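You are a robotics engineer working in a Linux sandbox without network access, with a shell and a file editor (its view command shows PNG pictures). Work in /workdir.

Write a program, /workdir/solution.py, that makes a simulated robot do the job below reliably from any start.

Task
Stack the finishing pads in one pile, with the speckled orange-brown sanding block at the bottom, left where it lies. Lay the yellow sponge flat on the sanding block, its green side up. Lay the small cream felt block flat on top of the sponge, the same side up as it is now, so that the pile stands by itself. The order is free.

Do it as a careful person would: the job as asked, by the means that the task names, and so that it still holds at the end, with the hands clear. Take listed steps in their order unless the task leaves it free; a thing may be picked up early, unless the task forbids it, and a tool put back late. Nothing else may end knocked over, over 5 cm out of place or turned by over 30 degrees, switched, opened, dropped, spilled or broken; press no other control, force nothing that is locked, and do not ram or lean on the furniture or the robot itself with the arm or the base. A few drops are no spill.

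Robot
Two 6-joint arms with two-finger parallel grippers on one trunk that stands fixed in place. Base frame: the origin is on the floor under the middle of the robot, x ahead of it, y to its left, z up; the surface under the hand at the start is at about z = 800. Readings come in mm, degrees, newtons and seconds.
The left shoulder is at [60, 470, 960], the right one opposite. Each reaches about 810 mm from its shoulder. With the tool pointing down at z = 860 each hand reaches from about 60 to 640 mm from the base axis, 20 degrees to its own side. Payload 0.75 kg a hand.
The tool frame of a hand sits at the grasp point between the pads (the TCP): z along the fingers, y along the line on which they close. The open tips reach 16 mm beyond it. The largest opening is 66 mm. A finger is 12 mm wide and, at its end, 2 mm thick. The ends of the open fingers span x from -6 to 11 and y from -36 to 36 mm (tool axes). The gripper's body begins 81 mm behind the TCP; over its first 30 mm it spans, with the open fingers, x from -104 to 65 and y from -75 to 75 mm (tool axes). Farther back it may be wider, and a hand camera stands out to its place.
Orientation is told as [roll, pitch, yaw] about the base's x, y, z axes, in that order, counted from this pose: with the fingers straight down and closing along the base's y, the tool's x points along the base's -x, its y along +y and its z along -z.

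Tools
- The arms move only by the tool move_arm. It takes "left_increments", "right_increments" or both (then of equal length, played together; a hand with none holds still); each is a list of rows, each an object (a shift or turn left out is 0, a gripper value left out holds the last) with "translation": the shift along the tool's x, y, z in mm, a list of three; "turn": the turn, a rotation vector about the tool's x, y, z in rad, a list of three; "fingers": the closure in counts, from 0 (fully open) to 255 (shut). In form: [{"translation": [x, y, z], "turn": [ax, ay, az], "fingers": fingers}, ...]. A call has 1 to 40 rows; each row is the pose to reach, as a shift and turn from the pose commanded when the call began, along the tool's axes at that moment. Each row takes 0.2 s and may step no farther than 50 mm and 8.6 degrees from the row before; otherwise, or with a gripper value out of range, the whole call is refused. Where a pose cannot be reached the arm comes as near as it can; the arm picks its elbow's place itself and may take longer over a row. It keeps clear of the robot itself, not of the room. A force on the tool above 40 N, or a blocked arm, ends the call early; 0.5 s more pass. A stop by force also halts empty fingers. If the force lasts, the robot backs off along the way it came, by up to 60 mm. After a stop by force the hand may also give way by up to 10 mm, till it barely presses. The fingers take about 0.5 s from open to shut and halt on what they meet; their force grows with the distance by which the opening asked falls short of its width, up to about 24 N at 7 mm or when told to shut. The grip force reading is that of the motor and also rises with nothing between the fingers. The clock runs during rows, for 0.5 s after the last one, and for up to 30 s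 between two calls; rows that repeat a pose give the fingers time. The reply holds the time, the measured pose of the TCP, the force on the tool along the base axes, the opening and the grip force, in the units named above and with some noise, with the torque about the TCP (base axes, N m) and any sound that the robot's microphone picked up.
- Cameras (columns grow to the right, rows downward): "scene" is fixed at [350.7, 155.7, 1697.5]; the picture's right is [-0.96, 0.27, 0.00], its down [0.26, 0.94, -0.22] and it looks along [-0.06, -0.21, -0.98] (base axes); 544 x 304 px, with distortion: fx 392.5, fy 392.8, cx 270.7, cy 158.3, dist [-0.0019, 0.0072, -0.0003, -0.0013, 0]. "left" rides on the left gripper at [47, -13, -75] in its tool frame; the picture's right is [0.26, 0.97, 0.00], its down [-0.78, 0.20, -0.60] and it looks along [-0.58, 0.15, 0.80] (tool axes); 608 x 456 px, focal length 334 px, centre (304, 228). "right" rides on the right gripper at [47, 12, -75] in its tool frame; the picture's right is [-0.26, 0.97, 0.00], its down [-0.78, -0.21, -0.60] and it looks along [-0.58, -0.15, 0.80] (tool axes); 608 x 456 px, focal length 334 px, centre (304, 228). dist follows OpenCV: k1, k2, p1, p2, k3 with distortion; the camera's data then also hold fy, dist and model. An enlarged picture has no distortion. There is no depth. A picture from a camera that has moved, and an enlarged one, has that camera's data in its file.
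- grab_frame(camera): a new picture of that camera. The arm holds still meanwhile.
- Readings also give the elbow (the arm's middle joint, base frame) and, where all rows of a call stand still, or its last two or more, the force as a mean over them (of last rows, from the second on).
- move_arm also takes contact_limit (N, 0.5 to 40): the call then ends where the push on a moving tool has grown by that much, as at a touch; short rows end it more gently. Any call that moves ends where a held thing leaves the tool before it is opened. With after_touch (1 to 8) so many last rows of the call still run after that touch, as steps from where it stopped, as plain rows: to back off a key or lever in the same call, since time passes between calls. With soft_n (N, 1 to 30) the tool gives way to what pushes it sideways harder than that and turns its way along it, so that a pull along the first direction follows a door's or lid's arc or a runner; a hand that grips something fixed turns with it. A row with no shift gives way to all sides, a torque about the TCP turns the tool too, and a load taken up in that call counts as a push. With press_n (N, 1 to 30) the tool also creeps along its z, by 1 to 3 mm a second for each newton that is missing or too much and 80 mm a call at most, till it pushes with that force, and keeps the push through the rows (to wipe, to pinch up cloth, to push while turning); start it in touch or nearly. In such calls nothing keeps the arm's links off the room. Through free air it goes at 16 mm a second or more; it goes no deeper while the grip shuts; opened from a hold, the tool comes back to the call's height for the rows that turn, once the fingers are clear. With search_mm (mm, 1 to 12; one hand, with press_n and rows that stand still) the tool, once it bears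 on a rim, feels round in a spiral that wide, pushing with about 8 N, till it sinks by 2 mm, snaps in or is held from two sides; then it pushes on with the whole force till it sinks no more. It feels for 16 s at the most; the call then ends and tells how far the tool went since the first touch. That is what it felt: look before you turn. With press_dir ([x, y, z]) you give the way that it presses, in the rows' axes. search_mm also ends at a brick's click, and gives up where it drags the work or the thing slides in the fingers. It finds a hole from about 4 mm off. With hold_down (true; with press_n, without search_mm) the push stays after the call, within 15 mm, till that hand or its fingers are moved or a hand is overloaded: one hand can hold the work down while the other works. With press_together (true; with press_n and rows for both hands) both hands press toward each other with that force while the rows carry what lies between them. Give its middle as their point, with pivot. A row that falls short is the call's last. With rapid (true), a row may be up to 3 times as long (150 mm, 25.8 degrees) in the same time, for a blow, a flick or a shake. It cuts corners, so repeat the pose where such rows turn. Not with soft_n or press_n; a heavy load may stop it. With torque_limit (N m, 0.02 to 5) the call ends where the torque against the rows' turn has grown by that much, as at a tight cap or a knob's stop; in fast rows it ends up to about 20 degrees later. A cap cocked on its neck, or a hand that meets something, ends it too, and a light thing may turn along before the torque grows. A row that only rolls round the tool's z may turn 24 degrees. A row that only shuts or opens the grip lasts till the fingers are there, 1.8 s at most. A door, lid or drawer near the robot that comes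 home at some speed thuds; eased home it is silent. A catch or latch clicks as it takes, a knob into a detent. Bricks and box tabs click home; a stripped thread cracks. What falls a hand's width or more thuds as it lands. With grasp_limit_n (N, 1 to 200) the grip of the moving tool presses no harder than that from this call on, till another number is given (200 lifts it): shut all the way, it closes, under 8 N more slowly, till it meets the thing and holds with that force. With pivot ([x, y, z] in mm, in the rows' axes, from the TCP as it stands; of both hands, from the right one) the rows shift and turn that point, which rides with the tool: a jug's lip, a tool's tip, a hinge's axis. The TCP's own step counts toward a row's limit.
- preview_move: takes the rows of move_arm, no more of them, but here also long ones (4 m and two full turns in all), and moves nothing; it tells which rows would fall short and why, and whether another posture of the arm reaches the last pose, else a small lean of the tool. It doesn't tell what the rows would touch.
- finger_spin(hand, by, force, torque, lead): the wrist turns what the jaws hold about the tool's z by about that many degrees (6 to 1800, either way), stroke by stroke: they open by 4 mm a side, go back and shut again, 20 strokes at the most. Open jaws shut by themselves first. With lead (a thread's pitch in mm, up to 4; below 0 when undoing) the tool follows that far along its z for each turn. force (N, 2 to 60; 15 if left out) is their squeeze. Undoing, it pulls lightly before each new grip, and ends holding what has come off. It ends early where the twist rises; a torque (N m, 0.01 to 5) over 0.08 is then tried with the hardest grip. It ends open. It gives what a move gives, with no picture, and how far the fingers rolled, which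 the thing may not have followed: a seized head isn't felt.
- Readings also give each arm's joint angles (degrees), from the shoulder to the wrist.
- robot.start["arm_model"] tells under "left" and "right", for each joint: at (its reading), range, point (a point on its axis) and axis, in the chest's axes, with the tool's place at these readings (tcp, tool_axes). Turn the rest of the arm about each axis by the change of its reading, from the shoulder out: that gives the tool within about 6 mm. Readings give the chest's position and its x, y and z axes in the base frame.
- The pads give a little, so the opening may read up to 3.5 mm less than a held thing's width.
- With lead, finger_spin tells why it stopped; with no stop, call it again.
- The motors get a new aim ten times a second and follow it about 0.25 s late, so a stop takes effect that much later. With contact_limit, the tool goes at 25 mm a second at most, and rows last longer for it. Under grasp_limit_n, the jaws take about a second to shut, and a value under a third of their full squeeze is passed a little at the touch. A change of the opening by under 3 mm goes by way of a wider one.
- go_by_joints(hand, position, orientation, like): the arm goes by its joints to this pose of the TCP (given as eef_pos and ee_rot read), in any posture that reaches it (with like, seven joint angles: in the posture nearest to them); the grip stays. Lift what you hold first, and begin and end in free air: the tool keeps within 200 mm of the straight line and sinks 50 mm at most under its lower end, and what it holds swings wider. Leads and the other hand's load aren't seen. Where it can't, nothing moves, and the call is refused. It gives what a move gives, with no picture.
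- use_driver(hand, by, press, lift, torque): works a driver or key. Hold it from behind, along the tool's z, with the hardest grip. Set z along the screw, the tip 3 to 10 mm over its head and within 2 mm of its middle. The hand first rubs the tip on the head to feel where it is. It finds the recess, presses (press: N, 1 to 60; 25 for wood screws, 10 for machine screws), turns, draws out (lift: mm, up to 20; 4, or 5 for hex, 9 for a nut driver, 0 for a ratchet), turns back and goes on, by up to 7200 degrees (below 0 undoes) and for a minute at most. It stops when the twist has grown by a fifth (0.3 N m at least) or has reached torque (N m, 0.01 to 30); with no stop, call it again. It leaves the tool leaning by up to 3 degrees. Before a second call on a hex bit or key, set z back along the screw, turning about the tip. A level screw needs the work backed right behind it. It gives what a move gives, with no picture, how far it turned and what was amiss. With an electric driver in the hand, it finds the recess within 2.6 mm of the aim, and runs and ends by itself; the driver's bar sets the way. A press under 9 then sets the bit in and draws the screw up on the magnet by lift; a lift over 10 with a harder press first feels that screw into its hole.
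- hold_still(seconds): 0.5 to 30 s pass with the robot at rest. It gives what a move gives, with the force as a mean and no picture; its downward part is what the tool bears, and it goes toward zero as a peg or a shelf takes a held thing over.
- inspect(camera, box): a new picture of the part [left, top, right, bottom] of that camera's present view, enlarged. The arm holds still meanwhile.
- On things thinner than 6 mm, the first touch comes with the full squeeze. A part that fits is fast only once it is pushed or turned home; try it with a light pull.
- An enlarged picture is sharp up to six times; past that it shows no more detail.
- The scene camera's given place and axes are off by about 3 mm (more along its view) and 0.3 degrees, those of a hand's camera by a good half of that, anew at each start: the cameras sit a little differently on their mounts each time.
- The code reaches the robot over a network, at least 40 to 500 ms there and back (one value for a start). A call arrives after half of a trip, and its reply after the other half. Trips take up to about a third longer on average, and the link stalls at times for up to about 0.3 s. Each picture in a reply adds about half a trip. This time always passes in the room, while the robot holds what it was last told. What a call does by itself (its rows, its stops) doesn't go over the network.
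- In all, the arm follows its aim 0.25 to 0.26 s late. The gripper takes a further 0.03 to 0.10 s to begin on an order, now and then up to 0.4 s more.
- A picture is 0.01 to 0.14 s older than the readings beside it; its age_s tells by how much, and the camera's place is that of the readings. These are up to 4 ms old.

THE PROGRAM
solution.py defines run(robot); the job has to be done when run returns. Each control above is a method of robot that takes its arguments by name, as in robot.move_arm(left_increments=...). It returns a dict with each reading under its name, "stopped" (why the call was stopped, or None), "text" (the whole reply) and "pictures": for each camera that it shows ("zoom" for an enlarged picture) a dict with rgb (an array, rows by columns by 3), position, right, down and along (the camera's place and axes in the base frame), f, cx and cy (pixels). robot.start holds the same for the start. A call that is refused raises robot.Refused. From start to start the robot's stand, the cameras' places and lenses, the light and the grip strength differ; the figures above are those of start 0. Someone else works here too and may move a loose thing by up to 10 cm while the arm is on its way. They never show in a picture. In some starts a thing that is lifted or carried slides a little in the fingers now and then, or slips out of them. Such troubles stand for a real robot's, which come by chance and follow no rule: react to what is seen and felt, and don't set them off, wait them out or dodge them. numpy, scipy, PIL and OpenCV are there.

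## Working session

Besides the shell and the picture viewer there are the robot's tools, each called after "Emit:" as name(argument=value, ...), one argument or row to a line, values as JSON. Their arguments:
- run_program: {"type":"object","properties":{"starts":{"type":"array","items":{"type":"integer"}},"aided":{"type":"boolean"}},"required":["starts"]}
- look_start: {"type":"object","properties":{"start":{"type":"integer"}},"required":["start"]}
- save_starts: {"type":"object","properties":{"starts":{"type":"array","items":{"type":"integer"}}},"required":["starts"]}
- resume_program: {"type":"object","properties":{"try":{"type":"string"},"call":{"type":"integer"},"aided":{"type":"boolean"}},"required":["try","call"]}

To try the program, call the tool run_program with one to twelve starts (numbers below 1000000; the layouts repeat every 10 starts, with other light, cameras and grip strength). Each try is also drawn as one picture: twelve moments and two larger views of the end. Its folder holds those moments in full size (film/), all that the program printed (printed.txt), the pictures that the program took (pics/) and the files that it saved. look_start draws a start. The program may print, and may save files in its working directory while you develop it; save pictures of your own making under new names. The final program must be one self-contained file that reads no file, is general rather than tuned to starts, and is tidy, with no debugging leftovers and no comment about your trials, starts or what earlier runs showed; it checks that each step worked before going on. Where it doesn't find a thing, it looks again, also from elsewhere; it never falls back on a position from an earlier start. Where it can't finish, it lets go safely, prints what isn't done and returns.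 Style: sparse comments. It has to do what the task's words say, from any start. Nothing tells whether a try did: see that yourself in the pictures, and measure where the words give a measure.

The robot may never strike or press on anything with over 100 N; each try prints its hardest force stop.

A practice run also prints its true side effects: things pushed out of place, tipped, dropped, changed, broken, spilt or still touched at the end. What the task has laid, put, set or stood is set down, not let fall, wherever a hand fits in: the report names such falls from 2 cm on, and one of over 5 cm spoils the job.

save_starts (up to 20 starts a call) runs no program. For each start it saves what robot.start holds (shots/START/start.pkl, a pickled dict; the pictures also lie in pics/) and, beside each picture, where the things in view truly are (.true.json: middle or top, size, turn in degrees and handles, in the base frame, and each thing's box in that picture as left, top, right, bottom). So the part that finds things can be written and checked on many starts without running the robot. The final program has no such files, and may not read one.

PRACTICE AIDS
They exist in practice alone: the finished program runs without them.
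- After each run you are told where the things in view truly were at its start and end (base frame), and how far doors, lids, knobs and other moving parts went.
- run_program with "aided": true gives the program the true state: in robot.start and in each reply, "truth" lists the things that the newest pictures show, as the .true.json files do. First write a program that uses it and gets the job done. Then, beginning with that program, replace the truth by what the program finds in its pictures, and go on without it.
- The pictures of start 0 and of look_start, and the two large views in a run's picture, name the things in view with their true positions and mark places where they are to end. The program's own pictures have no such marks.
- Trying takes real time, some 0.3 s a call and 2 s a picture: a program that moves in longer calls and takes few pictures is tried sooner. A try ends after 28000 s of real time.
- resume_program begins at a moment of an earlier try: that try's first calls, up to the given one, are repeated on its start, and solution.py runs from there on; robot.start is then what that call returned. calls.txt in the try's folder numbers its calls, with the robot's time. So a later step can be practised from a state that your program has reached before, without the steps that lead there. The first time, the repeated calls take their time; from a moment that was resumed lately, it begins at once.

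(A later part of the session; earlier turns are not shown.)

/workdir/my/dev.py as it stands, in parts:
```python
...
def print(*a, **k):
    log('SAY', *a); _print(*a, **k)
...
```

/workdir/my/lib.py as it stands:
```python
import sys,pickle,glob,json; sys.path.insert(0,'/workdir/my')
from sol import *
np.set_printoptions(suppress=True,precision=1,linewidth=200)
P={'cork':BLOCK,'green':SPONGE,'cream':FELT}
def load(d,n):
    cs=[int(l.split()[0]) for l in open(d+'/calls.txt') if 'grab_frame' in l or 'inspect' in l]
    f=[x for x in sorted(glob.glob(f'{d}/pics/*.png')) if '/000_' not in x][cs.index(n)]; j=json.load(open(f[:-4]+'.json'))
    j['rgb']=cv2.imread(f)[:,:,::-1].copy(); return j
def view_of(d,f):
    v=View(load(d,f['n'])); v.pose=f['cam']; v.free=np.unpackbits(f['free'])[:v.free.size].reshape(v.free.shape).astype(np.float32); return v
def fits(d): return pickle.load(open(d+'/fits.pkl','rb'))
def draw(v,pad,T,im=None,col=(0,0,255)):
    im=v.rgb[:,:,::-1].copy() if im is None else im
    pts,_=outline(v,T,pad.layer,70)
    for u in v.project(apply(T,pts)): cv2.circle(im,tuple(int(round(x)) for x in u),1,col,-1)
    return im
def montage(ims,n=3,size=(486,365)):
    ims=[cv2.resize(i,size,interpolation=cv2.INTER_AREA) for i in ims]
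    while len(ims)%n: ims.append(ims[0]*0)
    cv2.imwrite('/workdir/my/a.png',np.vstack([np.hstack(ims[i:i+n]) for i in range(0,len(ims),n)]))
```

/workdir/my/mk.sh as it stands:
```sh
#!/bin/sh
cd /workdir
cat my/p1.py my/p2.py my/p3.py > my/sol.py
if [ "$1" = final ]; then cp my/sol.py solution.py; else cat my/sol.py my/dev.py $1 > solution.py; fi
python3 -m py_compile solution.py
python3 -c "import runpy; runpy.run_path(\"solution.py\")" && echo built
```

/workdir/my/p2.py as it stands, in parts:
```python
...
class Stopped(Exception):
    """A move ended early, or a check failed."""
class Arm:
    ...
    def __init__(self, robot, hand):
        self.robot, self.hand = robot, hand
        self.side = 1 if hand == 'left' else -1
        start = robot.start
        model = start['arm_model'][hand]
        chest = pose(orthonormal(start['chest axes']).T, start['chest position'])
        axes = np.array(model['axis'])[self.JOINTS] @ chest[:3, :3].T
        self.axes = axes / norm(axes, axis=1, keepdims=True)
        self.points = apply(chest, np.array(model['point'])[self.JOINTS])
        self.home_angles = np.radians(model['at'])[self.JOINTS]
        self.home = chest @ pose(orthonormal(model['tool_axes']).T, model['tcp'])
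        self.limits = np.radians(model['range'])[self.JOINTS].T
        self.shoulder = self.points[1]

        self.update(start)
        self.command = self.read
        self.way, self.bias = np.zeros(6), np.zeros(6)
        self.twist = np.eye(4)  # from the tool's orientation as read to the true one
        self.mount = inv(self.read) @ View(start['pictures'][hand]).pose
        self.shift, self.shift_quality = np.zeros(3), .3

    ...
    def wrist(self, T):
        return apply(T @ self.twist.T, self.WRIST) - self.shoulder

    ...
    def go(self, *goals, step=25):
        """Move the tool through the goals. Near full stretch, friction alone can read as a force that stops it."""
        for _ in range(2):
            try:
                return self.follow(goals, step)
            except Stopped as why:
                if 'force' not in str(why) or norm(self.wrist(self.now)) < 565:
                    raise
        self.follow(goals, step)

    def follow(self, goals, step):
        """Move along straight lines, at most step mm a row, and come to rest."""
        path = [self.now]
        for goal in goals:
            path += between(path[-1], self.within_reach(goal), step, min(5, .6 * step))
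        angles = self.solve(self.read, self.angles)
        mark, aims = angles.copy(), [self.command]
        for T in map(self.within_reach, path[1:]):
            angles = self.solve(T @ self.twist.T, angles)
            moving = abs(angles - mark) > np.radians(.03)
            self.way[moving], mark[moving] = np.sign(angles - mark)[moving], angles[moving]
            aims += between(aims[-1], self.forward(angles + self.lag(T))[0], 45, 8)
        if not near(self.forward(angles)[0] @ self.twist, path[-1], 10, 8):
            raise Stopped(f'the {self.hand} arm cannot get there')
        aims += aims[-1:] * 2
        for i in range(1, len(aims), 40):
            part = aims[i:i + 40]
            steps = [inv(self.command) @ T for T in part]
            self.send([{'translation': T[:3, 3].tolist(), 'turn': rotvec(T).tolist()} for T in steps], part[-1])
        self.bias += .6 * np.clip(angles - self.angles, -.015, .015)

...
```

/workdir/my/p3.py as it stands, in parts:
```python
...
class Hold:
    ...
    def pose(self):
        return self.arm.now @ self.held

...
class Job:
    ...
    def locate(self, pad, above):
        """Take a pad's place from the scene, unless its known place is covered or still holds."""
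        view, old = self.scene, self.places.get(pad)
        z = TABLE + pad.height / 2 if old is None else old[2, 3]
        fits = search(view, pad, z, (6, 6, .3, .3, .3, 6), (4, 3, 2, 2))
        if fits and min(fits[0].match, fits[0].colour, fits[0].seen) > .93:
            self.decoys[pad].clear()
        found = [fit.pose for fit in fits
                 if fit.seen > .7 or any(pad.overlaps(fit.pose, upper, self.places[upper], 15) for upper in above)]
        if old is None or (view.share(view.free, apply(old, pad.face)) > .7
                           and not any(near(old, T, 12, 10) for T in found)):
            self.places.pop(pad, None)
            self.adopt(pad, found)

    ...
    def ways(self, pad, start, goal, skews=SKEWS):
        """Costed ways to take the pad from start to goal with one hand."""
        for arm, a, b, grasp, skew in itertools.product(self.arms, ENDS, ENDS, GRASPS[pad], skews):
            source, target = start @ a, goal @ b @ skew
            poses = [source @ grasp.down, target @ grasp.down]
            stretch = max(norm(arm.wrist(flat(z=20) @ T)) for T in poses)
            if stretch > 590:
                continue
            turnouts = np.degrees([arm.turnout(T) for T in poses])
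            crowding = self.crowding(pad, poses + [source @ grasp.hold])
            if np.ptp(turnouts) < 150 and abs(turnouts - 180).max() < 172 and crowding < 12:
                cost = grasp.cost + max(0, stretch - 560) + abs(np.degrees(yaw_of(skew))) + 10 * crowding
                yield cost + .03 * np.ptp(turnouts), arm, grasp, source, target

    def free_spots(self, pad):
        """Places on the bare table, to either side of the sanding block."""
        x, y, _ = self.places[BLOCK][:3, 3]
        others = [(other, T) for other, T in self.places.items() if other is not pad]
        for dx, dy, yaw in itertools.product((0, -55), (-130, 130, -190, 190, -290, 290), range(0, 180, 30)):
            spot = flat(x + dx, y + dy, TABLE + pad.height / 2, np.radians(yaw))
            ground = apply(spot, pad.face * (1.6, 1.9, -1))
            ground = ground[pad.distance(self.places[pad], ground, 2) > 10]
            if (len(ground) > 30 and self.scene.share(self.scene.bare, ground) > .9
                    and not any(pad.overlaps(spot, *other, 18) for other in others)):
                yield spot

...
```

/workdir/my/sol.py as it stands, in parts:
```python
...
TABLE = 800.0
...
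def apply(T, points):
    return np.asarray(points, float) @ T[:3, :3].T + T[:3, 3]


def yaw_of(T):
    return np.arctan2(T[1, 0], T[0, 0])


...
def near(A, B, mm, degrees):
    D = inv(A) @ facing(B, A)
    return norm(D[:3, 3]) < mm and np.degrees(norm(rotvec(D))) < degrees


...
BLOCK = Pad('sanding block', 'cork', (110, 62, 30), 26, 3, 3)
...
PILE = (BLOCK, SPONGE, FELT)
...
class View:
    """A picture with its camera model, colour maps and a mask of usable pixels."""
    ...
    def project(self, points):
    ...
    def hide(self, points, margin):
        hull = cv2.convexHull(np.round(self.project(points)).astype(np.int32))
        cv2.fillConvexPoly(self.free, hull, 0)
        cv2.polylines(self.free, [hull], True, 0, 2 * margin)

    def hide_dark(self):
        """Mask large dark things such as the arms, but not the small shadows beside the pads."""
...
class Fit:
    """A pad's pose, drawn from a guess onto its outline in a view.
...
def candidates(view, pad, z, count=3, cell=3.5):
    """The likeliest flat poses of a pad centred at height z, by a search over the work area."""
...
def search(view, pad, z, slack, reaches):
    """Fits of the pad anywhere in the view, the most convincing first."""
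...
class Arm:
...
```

```bash
cd /workdir; python3 - <<'E'
import glob,re,numpy as np
rows=[]
for f in sorted(glob.glob('/workdir/runs/0[1-4]*/out.txt')):
    if f.split('/')[-2][:3]<'018': continue
    for l in open(f):
        m=re.search(r'miss (\w+) (\w+) \[(.*?)\] \[(.*?)\] stretch (\d+)',l)
        if m:
            d=np.array(m[3].split(),float)
            rows.append((round(float(np.linalg.norm(d)),1),f.split('/')[-2],l.split()[0],m[2],m[5]))
print(len(rows))
for r in sorted(rows)[::-1][:28]: print(*r,end=' | ')
E
cat > my/t46.py <<'E'
import sys; sys.path.insert(0,'/workdir/my')
from lib import *
d='/workdir/runs/041_start4'
ims=[load(d,n)['rgb'][:,:,::-1] for n in (112,114,118)]
montage(ims)
E
python3 my/t46.py; awk '$1>=110 && $1<=118' runs/041_start4/out.txt | cut -c1-150
```

```text
818
22.4 041_start4 117 approach 562 | 21.6 031_start552377 54 move 471 | 19.1 031_start552377 52 move 592 | 19.0 041_start4 119 move 561 | 11.2 024_start9 242 travel 302 | 10.9 031_start552377 58 release 462 | 10.9 018_start6 7 travel 544 | 10.8 024_start9 240 release 423 | 10.3 041_start4 124 move 567 | 10.3 024_start9 224 release 424 | 10.1 024_start9 296 release 417 | 10.0 018_start8 50 move 440 | 9.9 019_start121 48 move 595 | 9.8 024_start9 94 release 426 | 9.7 041_start4 122 move 562 | 9.3 024_start9 148 release 422 | 9.3 024_start3 152 release 435 | 9.3 024_start3 151 release 430 | 9.1 024_start3 95 release 433 | 9.0 018_start13 51 park 597 | 8.9 024_start9 93 release 422 | 8.9 018_start13 76 approach 553 | 8.7 024_start3 308 release 427 | 8.7 018_start13 78 move 554 | 8.5 018_start8 54 release 443 | 8.2 022_start0 51 release 598 | 8.0 024_start3 96 release 438 | 7.9 024_start9 223 release 420 | 110 226.2 find_near green m0.99 s0.81 c1.00 at [483. -58. 837.] d [ 0.  -1.3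  3.2] [ 1.  -1.  -0.8] err [-3. -8. -9.]
110 226.2    twist [-1.3  5.2 -5.1] shift [ 0.5 -0.  -1.5] 1.00
112 231.1 find_near cream m1.00 s1.00 c1.00 at [420. 271. 802.] d [  6.9 -12.   -8.8] [-3.  -2.5 -0.4] err [-8. 22. -9.]
112 231.1    twist [ 1.3  2.6 -3.6] shift [ 0.5 -0.  -1.5] 1.00
114 232.9 find_near cream m1.00 s1.00 c1.00 at [427. 259. 803.] d [-0.5  5.6  1.4] [-6.7 -0.4 -0.7] err [-1. 10. -8.]
114 232.9    twist [ 7.   2.  -0.2] shift [ 0.5 -0.  -1.5] 1.00
116 235.2 approach cream m1.00 s1.00 c1.00 at [429. 250. 806.] d [-1.3  1.4  1.3] [ 0.1 -0.2  0.6] err [ 1.  1. -5.]
117 237.3    miss left approach [ 5.8 -6.6 20.6] [ 1.1 -2.1  1. ] stretch 562
118 237.3 approach cream m0.87 s1.00 c0.99 at [429. 250. 805.] d [-0.1 -0.2 -0.5] [ 0.3 -0.  -0.2] err [ 1.  1. -6.]
```

View /workdir/runs/041_start4/film/06.png

```text
The path /workdir/runs/041_start4/film/06.png does not exist. Please provide a valid path.
```

```bash
cd /workdir; cat > my/t47.py <<'E'
import sys; sys.path.insert(0,'/workdir/my')
from lib import *
class R:
    def __init__(s): s.start=pickle.load(open(sorted(glob.glob('/workdir/shots/*/start.pkl'))[0],'rb'))
a=Arm(R(),'left'); print(np.degrees(a.limits))
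for m in pickle.load(open('/workdir/runs/041_start4/moves.pkl','rb')):
    if 109<=m['n']<=126: print(m['n'],'act',np.degrees(m['act']),'cmd-act',np.degrees(m['cmd']-m['act']),m['force'])
E
python3 my/t47.py; ls runs/041_start4/film
```

```text
[[-175. -104.    2. -175. -105. -175.]
 [ 175.   70.  178.  175.  126.  175.]]
109 act [ 45.7  49.5  48.   24.2  60.3 124. ] cmd-act [ 0.2  0.5 -0.2 -0.2 -0.5  0.1] [-14.8, 15.6, -0.3]
111 act [ 23.3  35.1  70.2  15.4 104.1  20.1] cmd-act [ 0.  -1.7  0.5 -0.5 -0.  -0. ] [18.9, -8.1, -2.0]
113 act [ 23.7  41.3  71.8  13.4 100.5  19.3] cmd-act [ 0.2  0.3  0.5 -0.6 -0.7  0.1] [-6.8, 3.4, 3.3]
115 act [ 25.5  52.   55.9   9.3 107.1  24.2] cmd-act [ 0.2  0.6 -0.5 -0.5  0.3  0.4] [-20.7, 10.5, 1.5]
117 act [ 25.5  53.3  54.7  10.1 105.   24.2] cmd-act [-0.5  2.6  0.6 -0.6 -0.9 -0.1] [-24.7, 9.0, 19.0]
119 act [ 25.5  53.1  55.7   9.7 103.7  23.7] cmd-act [-0.7  3.3  1.2 -0.7 -0.  -0. ] [3.4, -4.9, 24.2]
122 act [ 24.9  52.4  54.9   9.6 106.6  23.8] cmd-act [-0.2 -2.1  0.1 -0.2  0.1  0.5] [-1.3, 0.1, -7.7]
124 act [ 49.   46.9  52.   11.8  55.2 147.6] cmd-act [ 0.3  0.3 -0.  -0.5 -0.2  0.5] [-17.8, 20.0, -2.0]
126 act [ 46.7  47.7  50.1  12.6  55.5 146.1] cmd-act [-0.   0.5 -0.3 -0.1 -0.2  0.1] [-17.4, 18.0, -1.4]
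00_0s.png
01_36s.png
02_56s.png
03_94s.png
04_134s.png
05_175s.png
06_237s.png
07_291s.png
08_380s.png
09_507s.png
10_559s.png
11_629s.png
```

View /workdir/runs/041_start4/film/06_237s.png

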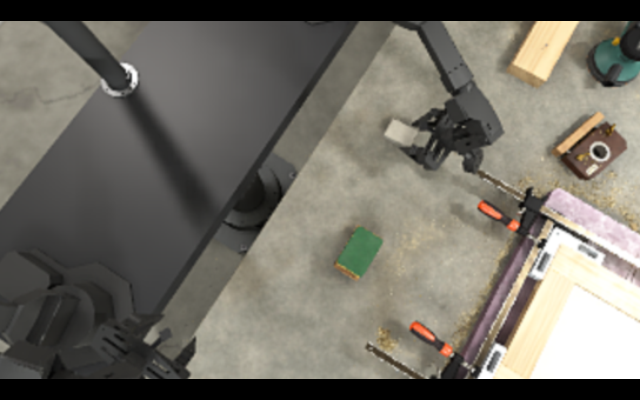

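```bash
cd /workdir; cat > my/t48.py <<'E'
import sys; sys.path.insert(0,'/workdir/my')
from lib import *
d='/workdir/runs/041_start4'
for n in (138,191):
    v=View(load(d,n)); v.hide_dark()
    for pad in PILE[::-1]:
        z=TABLE+pad.height/2
        for s,g in candidates(v,pad,z):
            f=Fit(v,pad,g,(6,6,.3,.3,.3,6),(4,3,2,2)); print(n,pad.colour,'%.2f'%s,f.pose[:3,3],'%.0f'%np.degrees(yaw_of(f.pose)),'m%.2f s%.2f c%.2f'%(f.match,f.seen,f.colour))
        fs=search(v,pad,z,(6,6,.3,.3,.3,6),(4,3,2,2))
        if fs and pad is not BLOCK: v.hide(apply(fs[0].pose,pad.body),1)
im=v.rgb[:,:,::-1]
u=v.project([485,-50,830]).astype(int); sl=np.s_[u[1]-45:u[1]+45,u[0]-60:u[0]+60]
g=lambda m:np.dstack([np.clip(m*255,0,255).astype(np.uint8)]*3)
montage([im[sl],g(v.likeness['cork']*v.free)[sl],g(v.contrast['cork']*v.free)[sl]])
E
python3 my/t48.py
```

```text
138 cream 0.50 [492.7 -39.9 811. ] 109 m0.74 s1.00 c0.86
138 cream 0.24 [ 637.6 -259.3  811. ] 59 m0.47 s0.58 c0.92
138 cream 0.23 [ 689.4 -174.9  811. ] 73 m0.77 s1.00 c0.72
138 green 0.60 [509.4 -96.2 816. ] 99 m0.98 s0.71 c1.00
138 cork 0.27 [479.8 -51.2 815. ] 91 m0.97 s0.49 c1.00
191 cream 0.94 [479.4 -74.7 811. ] 62 m1.00 s1.00 c1.00
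191 cream 0.24 [ 637.8 -259.2  811. ] 59 m0.48 s0.57 c0.92
191 cream 0.23 [ 689.5 -175.   811. ] 73 m0.77 s1.00 c0.73
191 green 0.60 [ 422.4 -242.2  816. ] 89 m1.00 s1.00 c1.00
191 cork 0.60 [487. -49. 815.] 89 m1.04 s0.61 c1.00
```

View /workdir/my/a.png

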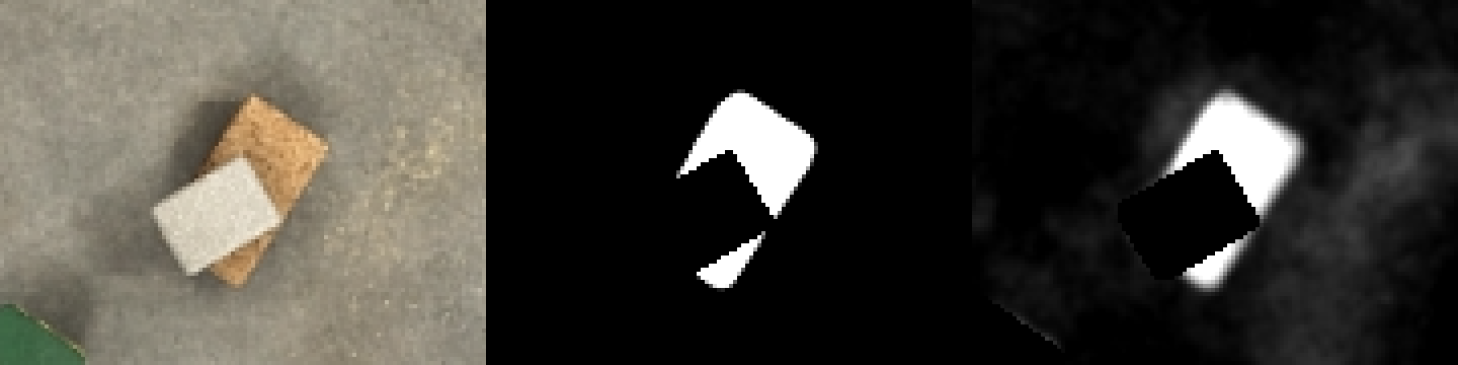

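```bash
cd /workdir; python3 - <<'E'
s=open('my/p2.py').read()
old=s[s.index("        for _ in range(2):\n            try:\n                return self.follow"):s.index("    def follow(")]
new='''        for spare in (2, 1, 0):
            try:
                return self.follow(goals, step)
            except Stopped as why:
                if not (spare and 'force' in str(why) and norm(self.wrist(self.now)) > 565):
                    self.unreached.append(goals[-1])
                    raise

'''
s=s.replace(old,new)
s=s.replace('''        self.bias += .6 *''','''        if not near(path[-1], self.now, 15, 8):
            raise Stopped(f'the {self.hand} arm is blocked')
        self.bias += .6 *''')
s=s.replace('''        self.way, self.bias = np.zeros(6), np.zeros(6)
''','''        self.way, self.bias = np.zeros(6), np.zeros(6)
        self.unreached = []
''')
open('my/p2.py','w').write(s)

s=open('my/p3.py').read()
s=s.replace('''            self.decoys[pad].clear()
''','''            fits, self.decoys[pad] = fits[:1], []
''')
old=s[s.index("                cost = grasp.cost + max(0, stretch - 560)"):s.index("    def free_spots(")]
new='''                backward = max(0, -source[0, 0], -target[0, 0])  # the hand's body would be over the far clutter
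                failures = sum(near(T, other, 30, 4) for T in poses for other in arm.unreached)
                cost = (grasp.cost + max(0, stretch - 560) + abs(np.degrees(yaw_of(skew))) + .03 * np.ptp(turnouts)
                        + 10 * crowding + 60 * backward + 100 * failures)
                yield cost, arm, grasp, source, target

'''
s=s.replace(old,new)
open('my/p3.py','w').write(s)
E
my/mk.sh my/inj.py
```

```text
built
```

Emit:
run_program(
  starts=[4,13,14,16,17,19],
  aided=true,
)

```text
start 4: the program ran to its end; ended at 228 s after 121 calls; force stops 0; side effects: none; picture: runs/042_start4/film.png
truly, at the start (base frame, mm): sponge middle [485.0, -230.0, 816.0]; sanding block middle [485.0, -50.0, 815.0], turned -90.0 degrees; hard felt polishing block middle [485.0, 130.0, 811.0], turned -90.0 degrees; battery pack middle [575.0, -456.0, 826.0], turned -90.0 degrees; pine scrap middle [640.0, -330.0, 809.0], turned -20.0 degrees; cordless driver middle [668.0, -460.0, 826.0], turned -90.0 degrees; driver trigger middle [675.0, -472.0, 826.0], slid to -0.0 (shut 0.0, open 8.0); left long clamp screw handle middle [701.0, 182.0, 852.0], turned to 0.0 degrees (shut -3888.0, open 216.0); right long clamp screw handle middle [706.0, -127.0, 852.0], turned to -0.0 degrees (shut -3024.0, open 1080.0); right long clamp clutch tab middle [750.0, -177.0, 853.0], turned to -0.0 degrees (shut 0.0, open 9.0); brass screw middle [605.0, -640.0, 850.0], turned to 0.0 degrees (shut -1800.0, open 2520.0); right long clamp sliding jaw middle [765.0, -191.0, 853.0], slid to 871.4 (shut 68.0, open 1000.0); driver chuck middle [715.0, -540.0, 826.0], turned to 0.0 degrees (shut 0.0, open 360.0); left long clamp clutch tab middle [739.0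, 217.0, 853.0], turned to -0.0 degrees (shut 0.0, open 9.0)
truly, at the end (base frame, mm): sponge middle [486.0, -49.0, 846.0]; sanding block middle [485.0, -50.0, 815.0], turned -90.0 degrees; hard felt polishing block middle [486.0, -51.0, 873.0], turned -91.0 degrees; pine scrap middle [640.0, -330.0, 809.0], turned -20.0 degrees
truly, parts that move: driver trigger slides from 0 (shut) to 8 (open) mm: -0 at the start, -0 to -0 on the way, -0 at the end; left long clamp screw handle turns from -3888 (shut) to 216 (open) degrees: 0 at the start, 0 to 0 on the way, 0 at the end; right long clamp screw handle turns from -3024 (shut) to 1080 (open) degrees: -0 at the start, -0 to -0 on the way, -0 at the end; right long clamp clutch tab turns from 0 (shut) to 9 (open) degrees: -0 at the start, -0 to -0 on the way, -0 at the end; brass screw turns from -1800 (shut) to 2520 (open) degrees: 0 at the start, 0 to 0 on the way, 0 at the end; right long clamp sliding jaw slides from 68 (shut) to 1000 (open) mm: 871.4 at the start, 871.4 to 871.4 on the way, 871.4 at the end; driver chuck turns from 0 (shut) to 360 (open) degrees: 0 at the start, 0 to 0 on the way, 0 at the end; left long clamp clutch tab turns from 0 (shut) to 9 (open) degrees: -0 at the start, -0 to -0 on the way, -0 at the end
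fault move felt block (-30, 40, 80)
Trying again: the felt block has been moved.
The pile stands.

start 13: the program ran to its end; ended at 181 s after 98 calls; force stops 0; side effects: none; picture: runs/042_start13/film.png
truly, at the start (base frame, mm): sponge middle [435.0, -180.0, 816.0]; sanding block middle [435.0, 0.0, 815.0], turned -90.0 degrees; hard felt polishing block middle [435.0, 180.0, 811.0], turned -90.0 degrees; left long clamp screw handle middle [651.0, 232.0, 852.0], turned to 0.0 degrees (shut -3888.0, open 216.0); right long clamp screw handle middle [656.0, -77.0, 852.0], turned to -0.0 degrees (shut -3024.0, open 1080.0); left long clamp clutch tab middle [689.0, 267.0, 853.0], turned to -0.0 degrees (shut 0.0, open 9.0); left long clamp sliding jaw middle [704.0, 284.0, 853.0], slid to 876.5 (shut 68.0, open 1000.0); right long clamp clutch tab middle [700.0, -127.0, 853.0], turned to -0.0 degrees (shut 0.0, open 9.0); pine scrap middle [590.0, -280.0, 809.0], turned -20.0 degrees
truly, at the end (base frame, mm): sponge middle [442.0, -3.0, 846.0]; sanding block middle [435.0, 0.0, 815.0], turned -90.0 degrees; hard felt polishing block middle [442.0, 1.0, 873.0], turned 140.0 degrees; battery pack middle [525.0, -406.0, 826.0], turned -90.0 degrees; pine scrap middle [590.0, -280.0, 809.0], turned -20.0 degrees; driver trigger middle [625.0, -422.0, 826.0], slid to -0.0 (shut 0.0, open 8.0); cordless driver middle [618.0, -410.0, 826.0], turned -90.0 degrees; left long clamp screw handle middle [651.0, 232.0, 852.0], turned to 0.0 degrees (shut -3888.0, open 216.0); left long clamp clutch tab middle [689.0, 267.0, 853.0], turned to -0.0 degrees (shut 0.0, open 9.0)
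truly, parts that move: left long clamp screw handle turns from -3888 (shut) to 216 (open) degrees: 0 at the start, 0 to 0 on the way, 0 at the end; right long clamp screw handle turns from -3024 (shut) to 1080 (open) degrees: -0 at the start, -0 to -0 on the way, -0 at the end; left long clamp clutch tab turns from 0 (shut) to 9 (open) degrees: -0 at the start, -0 to -0 on the way, -0 at the end; left long clamp sliding jaw slides from 68 (shut) to 1000 (open) mm: 876.5 at the start, 876.5 to 876.5 on the way, 876.5 at the end; right long clamp clutch tab turns from 0 (shut) to 9 (open) degrees: -0 at the start, -0 to -0 on the way, -0 at the end; brass screw turns from -1800 (shut) to 2520 (open) degrees: 0 at the start, 0 to 0 on the way, 0 at the end; driver trigger slides from 0 (shut) to 8 (open) mm: -0 at the start, -0 to -0 on the way, -0 at the end; right long clamp sliding jaw slides from 68 (shut) to 1000 (open) mm: 871.4 at the start, 871.4 to 871.4 on the way, 871.4 at the end
fault move felt block (90, -30, -45)
Trying again: the felt block has been moved.
The pile stands.

start 14: the program ran to its end; ended at 212 s after 96 calls; force stops 0; side effects: none; picture: runs/042_start14/film.png
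truly, at the start (base frame, mm): sponge middle [485.0, -230.0, 816.0]; sanding block middle [485.0, -50.0, 815.0], turned -90.0 degrees; hard felt polishing block middle [485.0, 130.0, 811.0], turned -90.0 degrees; battery pack middle [575.0, -456.0, 826.0], turned -90.0 degrees; pine scrap middle [640.0, -330.0, 809.0], turned -20.0 degrees; right long clamp screw handle middle [706.0, -127.0, 852.0], turned to -0.0 degrees (shut -3024.0, open 1080.0)
truly, at the end (base frame, mm): sponge middle [486.0, -49.0, 846.0]; sanding block middle [485.0, -50.0, 815.0], turned -90.0 degrees; hard felt polishing block middle [489.0, -50.0, 873.0], turned -83.0 degrees
truly, parts that move: right long clamp screw handle turns from -3024 (shut) to 1080 (open) degrees: -0 at the start, -0 to -0 on the way, -0 at the end; driver trigger slides from 0 (shut) to 8 (open) mm: -0 at the start, -0 to -0 on the way, -0 at the end; right long clamp clutch tab turns from 0 (shut) to 9 (open) degrees: -0 at the start, -0 to -0 on the way, -0 at the end; right long clamp sliding jaw slides from 68 (shut) to 1000 (open) mm: 871.4 at the start, 871.4 to 871.7 on the way, 871.7 at the end; right long clamp swivel pad slides from -21 (shut) to 8 (open) mm: -0 at the start, -0 to -0 on the way, -0 at the end; near cross clamp sliding jaw slides from 68 (shut) to 1000 (open) mm: 458.2 at the start, 458.2 to 458.2 on the way, 458.2 at the end; near cross clamp clutch tab turns from 0 (shut) to 9 (open) degrees: -0 at the start, -0 to -0 on the way, -0 at the end; driver chuck turns from 0 (shut) to 360 (open) degrees: 0 at the start, 0 to 0 on the way, 0 at the end
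fault move sponge (60, 0, 90)
Trying again: the right arm is blocked.
The pile stands.

start 16: the program ran to its end; ended at 146 s after 90 calls; force stops 0; side effects: none; picture: runs/042_start16/film.png
truly, at the start (base frame, mm): sponge middle [435.0, -180.0, 816.0]; sanding block middle [435.0, 0.0, 815.0], turned -90.0 degrees; hard felt polishing block middle [435.0, 180.0, 811.0], turned -90.0 degrees; left long clamp screw handle middle [651.0, 232.0, 852.0], turned to 0.0 degrees (shut -3888.0, open 216.0); right long clamp screw handle middle [656.0, -77.0, 852.0], turned to -0.0 degrees (shut -3024.0, open 1080.0); left long clamp clutch tab middle [689.0, 267.0, 853.0], turned to -0.0 degrees (shut 0.0, open 9.0); right long clamp clutch tab middle [700.0, -127.0, 853.0], turned to -0.0 degrees (shut 0.0, open 9.0); left long clamp sliding jaw middle [704.0, 284.0, 853.0], slid to 876.5 (shut 68.0, open 1000.0)
truly, at the end (base frame, mm): sponge middle [438.0, 0.0, 846.0]; sanding block middle [435.0, 0.0, 815.0], turned -90.0 degrees; hard felt polishing block middle [438.0, 0.0, 873.0], turned -90.0 degrees; battery pack middle [525.0, -406.0, 826.0], turned -90.0 degrees; pine scrap middle [590.0, -280.0, 809.0], turned -20.0 degrees; driver trigger middle [624.0, -422.0, 826.0], slid to -0.0 (shut 0.0, open 8.0); cordless driver middle [618.0, -410.0, 826.0], turned -90.0 degrees; left long clamp screw handle middle [651.0, 232.0, 852.0], turned to 0.0 degrees (shut -3888.0, open 216.0); pine block with screws middle [555.0, -650.0, 819.0], turned -90.0 degrees; driver chuck middle [665.0, -491.0, 826.0], turned to 0.0 degrees (shut 0.0, open 360.0)
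truly, parts that move: left long clamp screw handle turns from -3888 (shut) to 216 (open) degrees: 0 at the start, 0 to 0 on the way, 0 at the end; right long clamp screw handle turns from -3024 (shut) to 1080 (open) degrees: -0 at the start, -0 to -0 on the way, -0 at the end; left long clamp clutch tab turns from 0 (shut) to 9 (open) degrees: -0 at the start, -0 to -0 on the way, -0 at the end; right long clamp clutch tab turns from 0 (shut) to 9 (open) degrees: -0 at the start, -0 to -0 on the way, -0 at the end; left long clamp sliding jaw slides from 68 (shut) to 1000 (open) mm: 876.5 at the start, 876.5 to 876.5 on the way, 876.5 at the end; driver trigger slides from 0 (shut) to 8 (open) mm: -0 at the start, -0 to -0 on the way, -0 at the end; driver chuck turns from 0 (shut) to 360 (open) degrees: 0 at the start, 0 to 0 on the way, 0 at the end; right long clamp sliding jaw slides from 68 (shut) to 1000 (open) mm: 871.4 at the start, 871.4 to 871.4 on the way, 871.4 at the end
fault drop sponge 0.72
Trying again: injected drop.
The pile stands.

start 17: the program ran to its end; ended at 165 s after 88 calls; force stops 0; side effects: none; picture: runs/042_start17/film.png
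truly, at the start (base frame, mm): sponge middle [485.0, -230.0, 816.0]; sanding block middle [485.0, -50.0, 815.0], turned -90.0 degrees; hard felt polishing block middle [485.0, 130.0, 811.0], turned -90.0 degrees; battery pack middle [575.0, -456.0, 826.0], turned -90.0 degrees; pine scrap middle [640.0, -330.0, 809.0], turned -20.0 degrees; right long clamp screw handle middle [706.0, -127.0, 852.0], turned to -0.0 degrees (shut -3024.0, open 1080.0); cordless driver middle [668.0, -460.0, 826.0], turned -90.0 degrees; driver trigger middle [674.0, -472.0, 826.0], slid to -0.0 (shut 0.0, open 8.0); right long clamp clutch tab middle [750.0, -177.0, 853.0], turned to -0.0 degrees (shut 0.0, open 9.0); right long clamp sliding jaw middle [765.0, -192.0, 853.0], slid to 871.4 (shut 68.0, open 1000.0)
truly, at the end (base frame, mm): sponge middle [489.0, -49.0, 846.0]; sanding block middle [485.0, -50.0, 815.0], turned -90.0 degrees; hard felt polishing block middle [491.0, -49.0, 873.0], turned -82.0 degrees
truly, parts that move: right long clamp screw handle turns from -3024 (shut) to 1080 (open) degrees: -0 at the start, -0 to -0 on the way, -0 at the end; driver trigger slides from 0 (shut) to 8 (open) mm: -0 at the start, -0 to -0 on the way, -0 at the end; right long clamp clutch tab turns from 0 (shut) to 9 (open) degrees: -0 at the start, -0 to -0 on the way, -0 at the end; right long clamp sliding jaw slides from 68 (shut) to 1000 (open) mm: 871.4 at the start, 871.4 to 871.4 on the way, 871.4 at the end; left long clamp screw handle turns from -3888 (shut) to 216 (open) degrees: 0 at the start, 0 to 0 on the way, 0 at the end; right long clamp swivel pad slides from -21 (shut) to 8 (open) mm: -0 at the start, -0 to -0 on the way, -0 at the end; left long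 clamp clutch tab turns from 0 (shut) to 9 (open) degrees: -0 at the start, -0 to -0 on the way, -0 at the end; left long clamp sliding jaw slides from 68 (shut) to 1000 (open) mm: 876.5 at the start, 876.5 to 876.5 on the way, 876.5 at the end
fault aim felt block 0
Trying again: the sponge has been moved.
The pile stands.

start 19: the program ran to its end; ended at 150 s after 90 calls; force stops 0; side effects: none; picture: runs/042_start19/film.png
truly, at the start (base frame, mm): sponge middle [435.0, -180.0, 816.0]; sanding block middle [435.0, 0.0, 815.0], turned -90.0 degrees; hard felt polishing block middle [435.0, 180.0, 811.0], turned -90.0 degrees; left long clamp screw handle middle [651.0, 232.0, 852.0], turned to 0.0 degrees (shut -3888.0, open 216.0); battery pack middle [525.0, -406.0, 826.0], turned -90.0 degrees; pine scrap middle [590.0, -280.0, 809.0], turned -20.0 degrees; right long clamp screw handle middle [656.0, -77.0, 852.0], turned to -0.0 degrees (shut -3024.0, open 1080.0); left long clamp clutch tab middle [689.0, 267.0, 853.0], turned to -0.0 degrees (shut 0.0, open 9.0); left long clamp sliding jaw middle [704.0, 284.0, 853.0], slid to 876.5 (shut 68.0, open 1000.0)
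truly, at the end (base frame, mm): sponge middle [436.0, -1.0, 846.0]; sanding block middle [435.0, 0.0, 815.0], turned -90.0 degrees; hard felt polishing block middle [438.0, 0.0, 873.0], turned -74.0 degrees; left long clamp screw handle middle [651.0, 232.0, 852.0], turned to 0.0 degrees (shut -3888.0, open 216.0); left long clamp clutch tab middle [689.0, 267.0, 853.0], turned to -0.0 degrees (shut 0.0, open 9.0)
truly, parts that move: left long clamp screw handle turns from -3888 (shut) to 216 (open) degrees: 0 at the start, 0 to 0 on the way, 0 at the end; right long clamp screw handle turns from -3024 (shut) to 1080 (open) degrees: -0 at the start, -0 to -0 on the way, -0 at the end; left long clamp clutch tab turns from 0 (shut) to 9 (open) degrees: -0 at the start, -0 to -0 on the way, -0 at the end; left long clamp sliding jaw slides from 68 (shut) to 1000 (open) mm: 876.5 at the start, 876.5 to 876.5 on the way, 876.5 at the end; driver trigger slides from 0 (shut) to 8 (open) mm: -0 at the start, -0 to -0 on the way, -0 at the end; driver chuck turns from 0 (shut) to 360 (open) degrees: 0 at the start, 0 to 0 on the way, 0 at the end; right long clamp clutch tab turns from 0 (shut) to 9 (open) degrees: -0 at the start, -0 to -0 on the way, -0 at the end; right long clamp sliding jaw slides from 68 (shut) to 1000 (open) mm: 871.4 at the start, 871.4 to 871.4 on the way, 871.4 at the end
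fault drop sponge 0.3
Trying again: injected drop.
The pile stands.
```

```bash
cd /workdir; for s in 19 13 14; do echo == $s; grep -E "plan|SAY|STOP|INJ|PILE" runs/042_start$s/out.txt | cut -c1-140; done; echo; awk '$1>=18 && $1<=34' runs/042_start14/out.txt | grep -E "miss|truth|SAY" | cut -c1-140;  echo; awk '$1>=76' runs/042_start13/out.txt | grep -E "miss|truth|SAY|aim|track" | cut -c1-140
```

```text
== 19
  3   9.7 plan right 33 2 [439.   4. 846.] yaw 89 stretch 574
 21  36.8 INJECT drop
 30  50.9 SAY Trying again: injected drop.
 33  56.3 plan right 28 0 [439.   4. 846.] yaw 105 stretch 590
 60 104.4 PILE green [ 2.3  2.  31. ] tilt 0.0 true [ 1. -1. 31.]
 62 108.2 plan left 25 0 [441.   6. 873.] yaw -75 stretch 544
 89 146.6 PILE green [-0.2 -3.  31. ] tilt 0.0 true [ 1. -1. 31.]
 89 146.6 PILE cream [ 2.3  2.  27. ] tilt 0.0 true [ 2.  1. 27.]
 90 150.4 SAY The pile stands.
== 13
  3   9.6 plan right 33 2 [436.   0. 846.] yaw 90 stretch 570
 33  53.3 PILE green [ 1.8  2.6 31. ] tilt 0.0 true [ 2.  0. 31.]
 35  57.0 plan left 25 0 [526. 149. 811.] yaw 45 stretch 561
 55  92.8 INJECT moved
 58 105.5 plan left 25 0 [437.   3. 873.] yaw -90 stretch 557
 64 113.9 SAY Trying again: the felt block has been moved.
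 68 125.2 PILE green [ 2.1 -1.3 31. ] tilt 0.0 true [ 2.  0. 31.]
 68 125.2 plan left 35 5 [438.  -1. 873.] yaw -42 stretch 500
 96 166.7 PILE green [ 9.4 -4.  31. ] tilt 0.0 true [ 7. -3. 31.]
 96 166.7 PILE cream [-1.2  5.  27. ] tilt 0.0 true [ 0.  4. 27.]
 98 180.6 SAY The pile stands.
== 14
  3  10.2 plan right 28 0 [ 542. -231.  816.] yaw 0 stretch 512
 30  78.4 SAY Trying again: the right arm is blocked.
 33  89.6 plan right 33 2 [484. -52. 846.] yaw 89 stretch 568
 66 152.9 PILE green [ 1.5  3.7 31. ] tilt 0.0 true [ 1.  1. 31.]
 68 157.3 plan left 38 14 [486. -48. 873.] yaw -83 stretch 565
 95 206.9 PILE green [ 1.2 -0.1 31. ] tilt 0.0 true [ 1.  1. 31.]
 95 206.9 PILE cream [ 2.6 -0.4 27. ] tilt 0.0 true [ 3. -1. 27.]
 96 212.3 SAY The pile stands.

 21  54.2       truth sponge [486.0, -227.0, 840.0]   [854, 853, 852, 828]
 21  54.2    miss right move [0.6 1.3 2.7] [ 0.2 -0.4  0.2] stretch 521
 22  54.2       truth sponge [487.0, -227.0, 841.0]   [854, 853, 852, 828]
 23  60.6       truth sponge [543.0, -230.0, 867.0]   [855, 878, 878, 856]
 24  63.1       truth sponge [548.0, -221.0, 861.0]   [851, 876, 872, 873]
 24  63.1    miss right move [ 4.9  8.1 30.7] [1.8 2.8 0.9] stretch 510
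 26  69.3       truth sponge [486.0, -234.0, 860.0]   [872, 872, 873, 874]
 26  69.3    miss right move [-0.2 -3.  -1.1] [0.  0.  0.4] stretch 519
 27  72.0       truth sponge [486.0, -230.0, 817.0]   [831, 829, 829, 805]
 27  72.0    miss right move [ 0.5  1.1 -3.3] [ 0.   0.4 -0. ] stretch 517
 30  78.4 SAY Trying again: the right arm is blocked.

 80 145.1    miss left approach [ 1.5 -2.2  8.6] [-0.8 -0.4 -0.1] stretch 559
 82 146.8       truth sponge [440.0, -1.0, 846.0]   [838, 832, 840, 837]
 82 146.8    miss left move [ 2.1 -3.   7.8] [-1.  -0.5 -0.5] stretch 560
 83 148.2       truth sponge [441.0, -2.0, 846.0]   [839, 832, 840, 837]
 83 148.2       truth hard f [532.0, 143.0, 811.0] -135.0 0 []
 85 150.9       truth sponge [442.0, -3.0, 847.0]   [835, 849, 858, 834]
 85 150.9       truth hard f [531.0, 144.0, 827.0] -134.0 1 []
 85 150.9    miss left move [-0.4  0.3 -5.6] [0.6 0.4 0.2] stretch 564
 86 150.9 track    cream m0.85 s0.83 c0.98 at [529. 150. 819.] d [ 0.3 -1.  -2.2] [-0.2  2.  -0.5] err [-2.  6. -8.]
 87 156.9       truth hard f [459.0, 15.0, 892.0] 138.0 5 []
 87 156.9    miss left move [-0.7  2.5 -8.2] [ 0.5 -0.9  0.1] stretch 482
 88 156.9 track    cream m0.91 s0.81 c0.79 at [461.  22. 892.] d [-1.5  0.9  2.3] [ 0.3 -1.8  0.3] err [2. 7. 0.]
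 88 156.9 aim      green m0.90 s0.30 c1.00 at [443.   5. 848.] d [-1.   1.5 -3.3] [-0.   0.2  2.1] err [1. 8. 2.]
 89 159.0       truth hard f [442.0, 0.0, 887.0] 140.0 4 []
 89 159.0    miss left move [-0.3  0.4 -3.2] [-0.2 -0.   0.3] stretch 486
 90 159.0 track    cream m0.82 s0.79 c0.77 at [443.   7. 888.] d [0.1 0.  0.2] [ 0.1  1.  -0. ] err [1. 7. 1.]
 91 160.5       truth hard f [441.0, 1.0, 881.0] 140.0 4 []
 91 160.5    miss left move [-1.1  0.9 -1.9] [ 0.  -0.5 -0.1] stretch 482
 92 161.8       truth hard f [442.0, 1.0, 873.0] 140.0 0 []
 98 180.6 SAY The pile stands.
```

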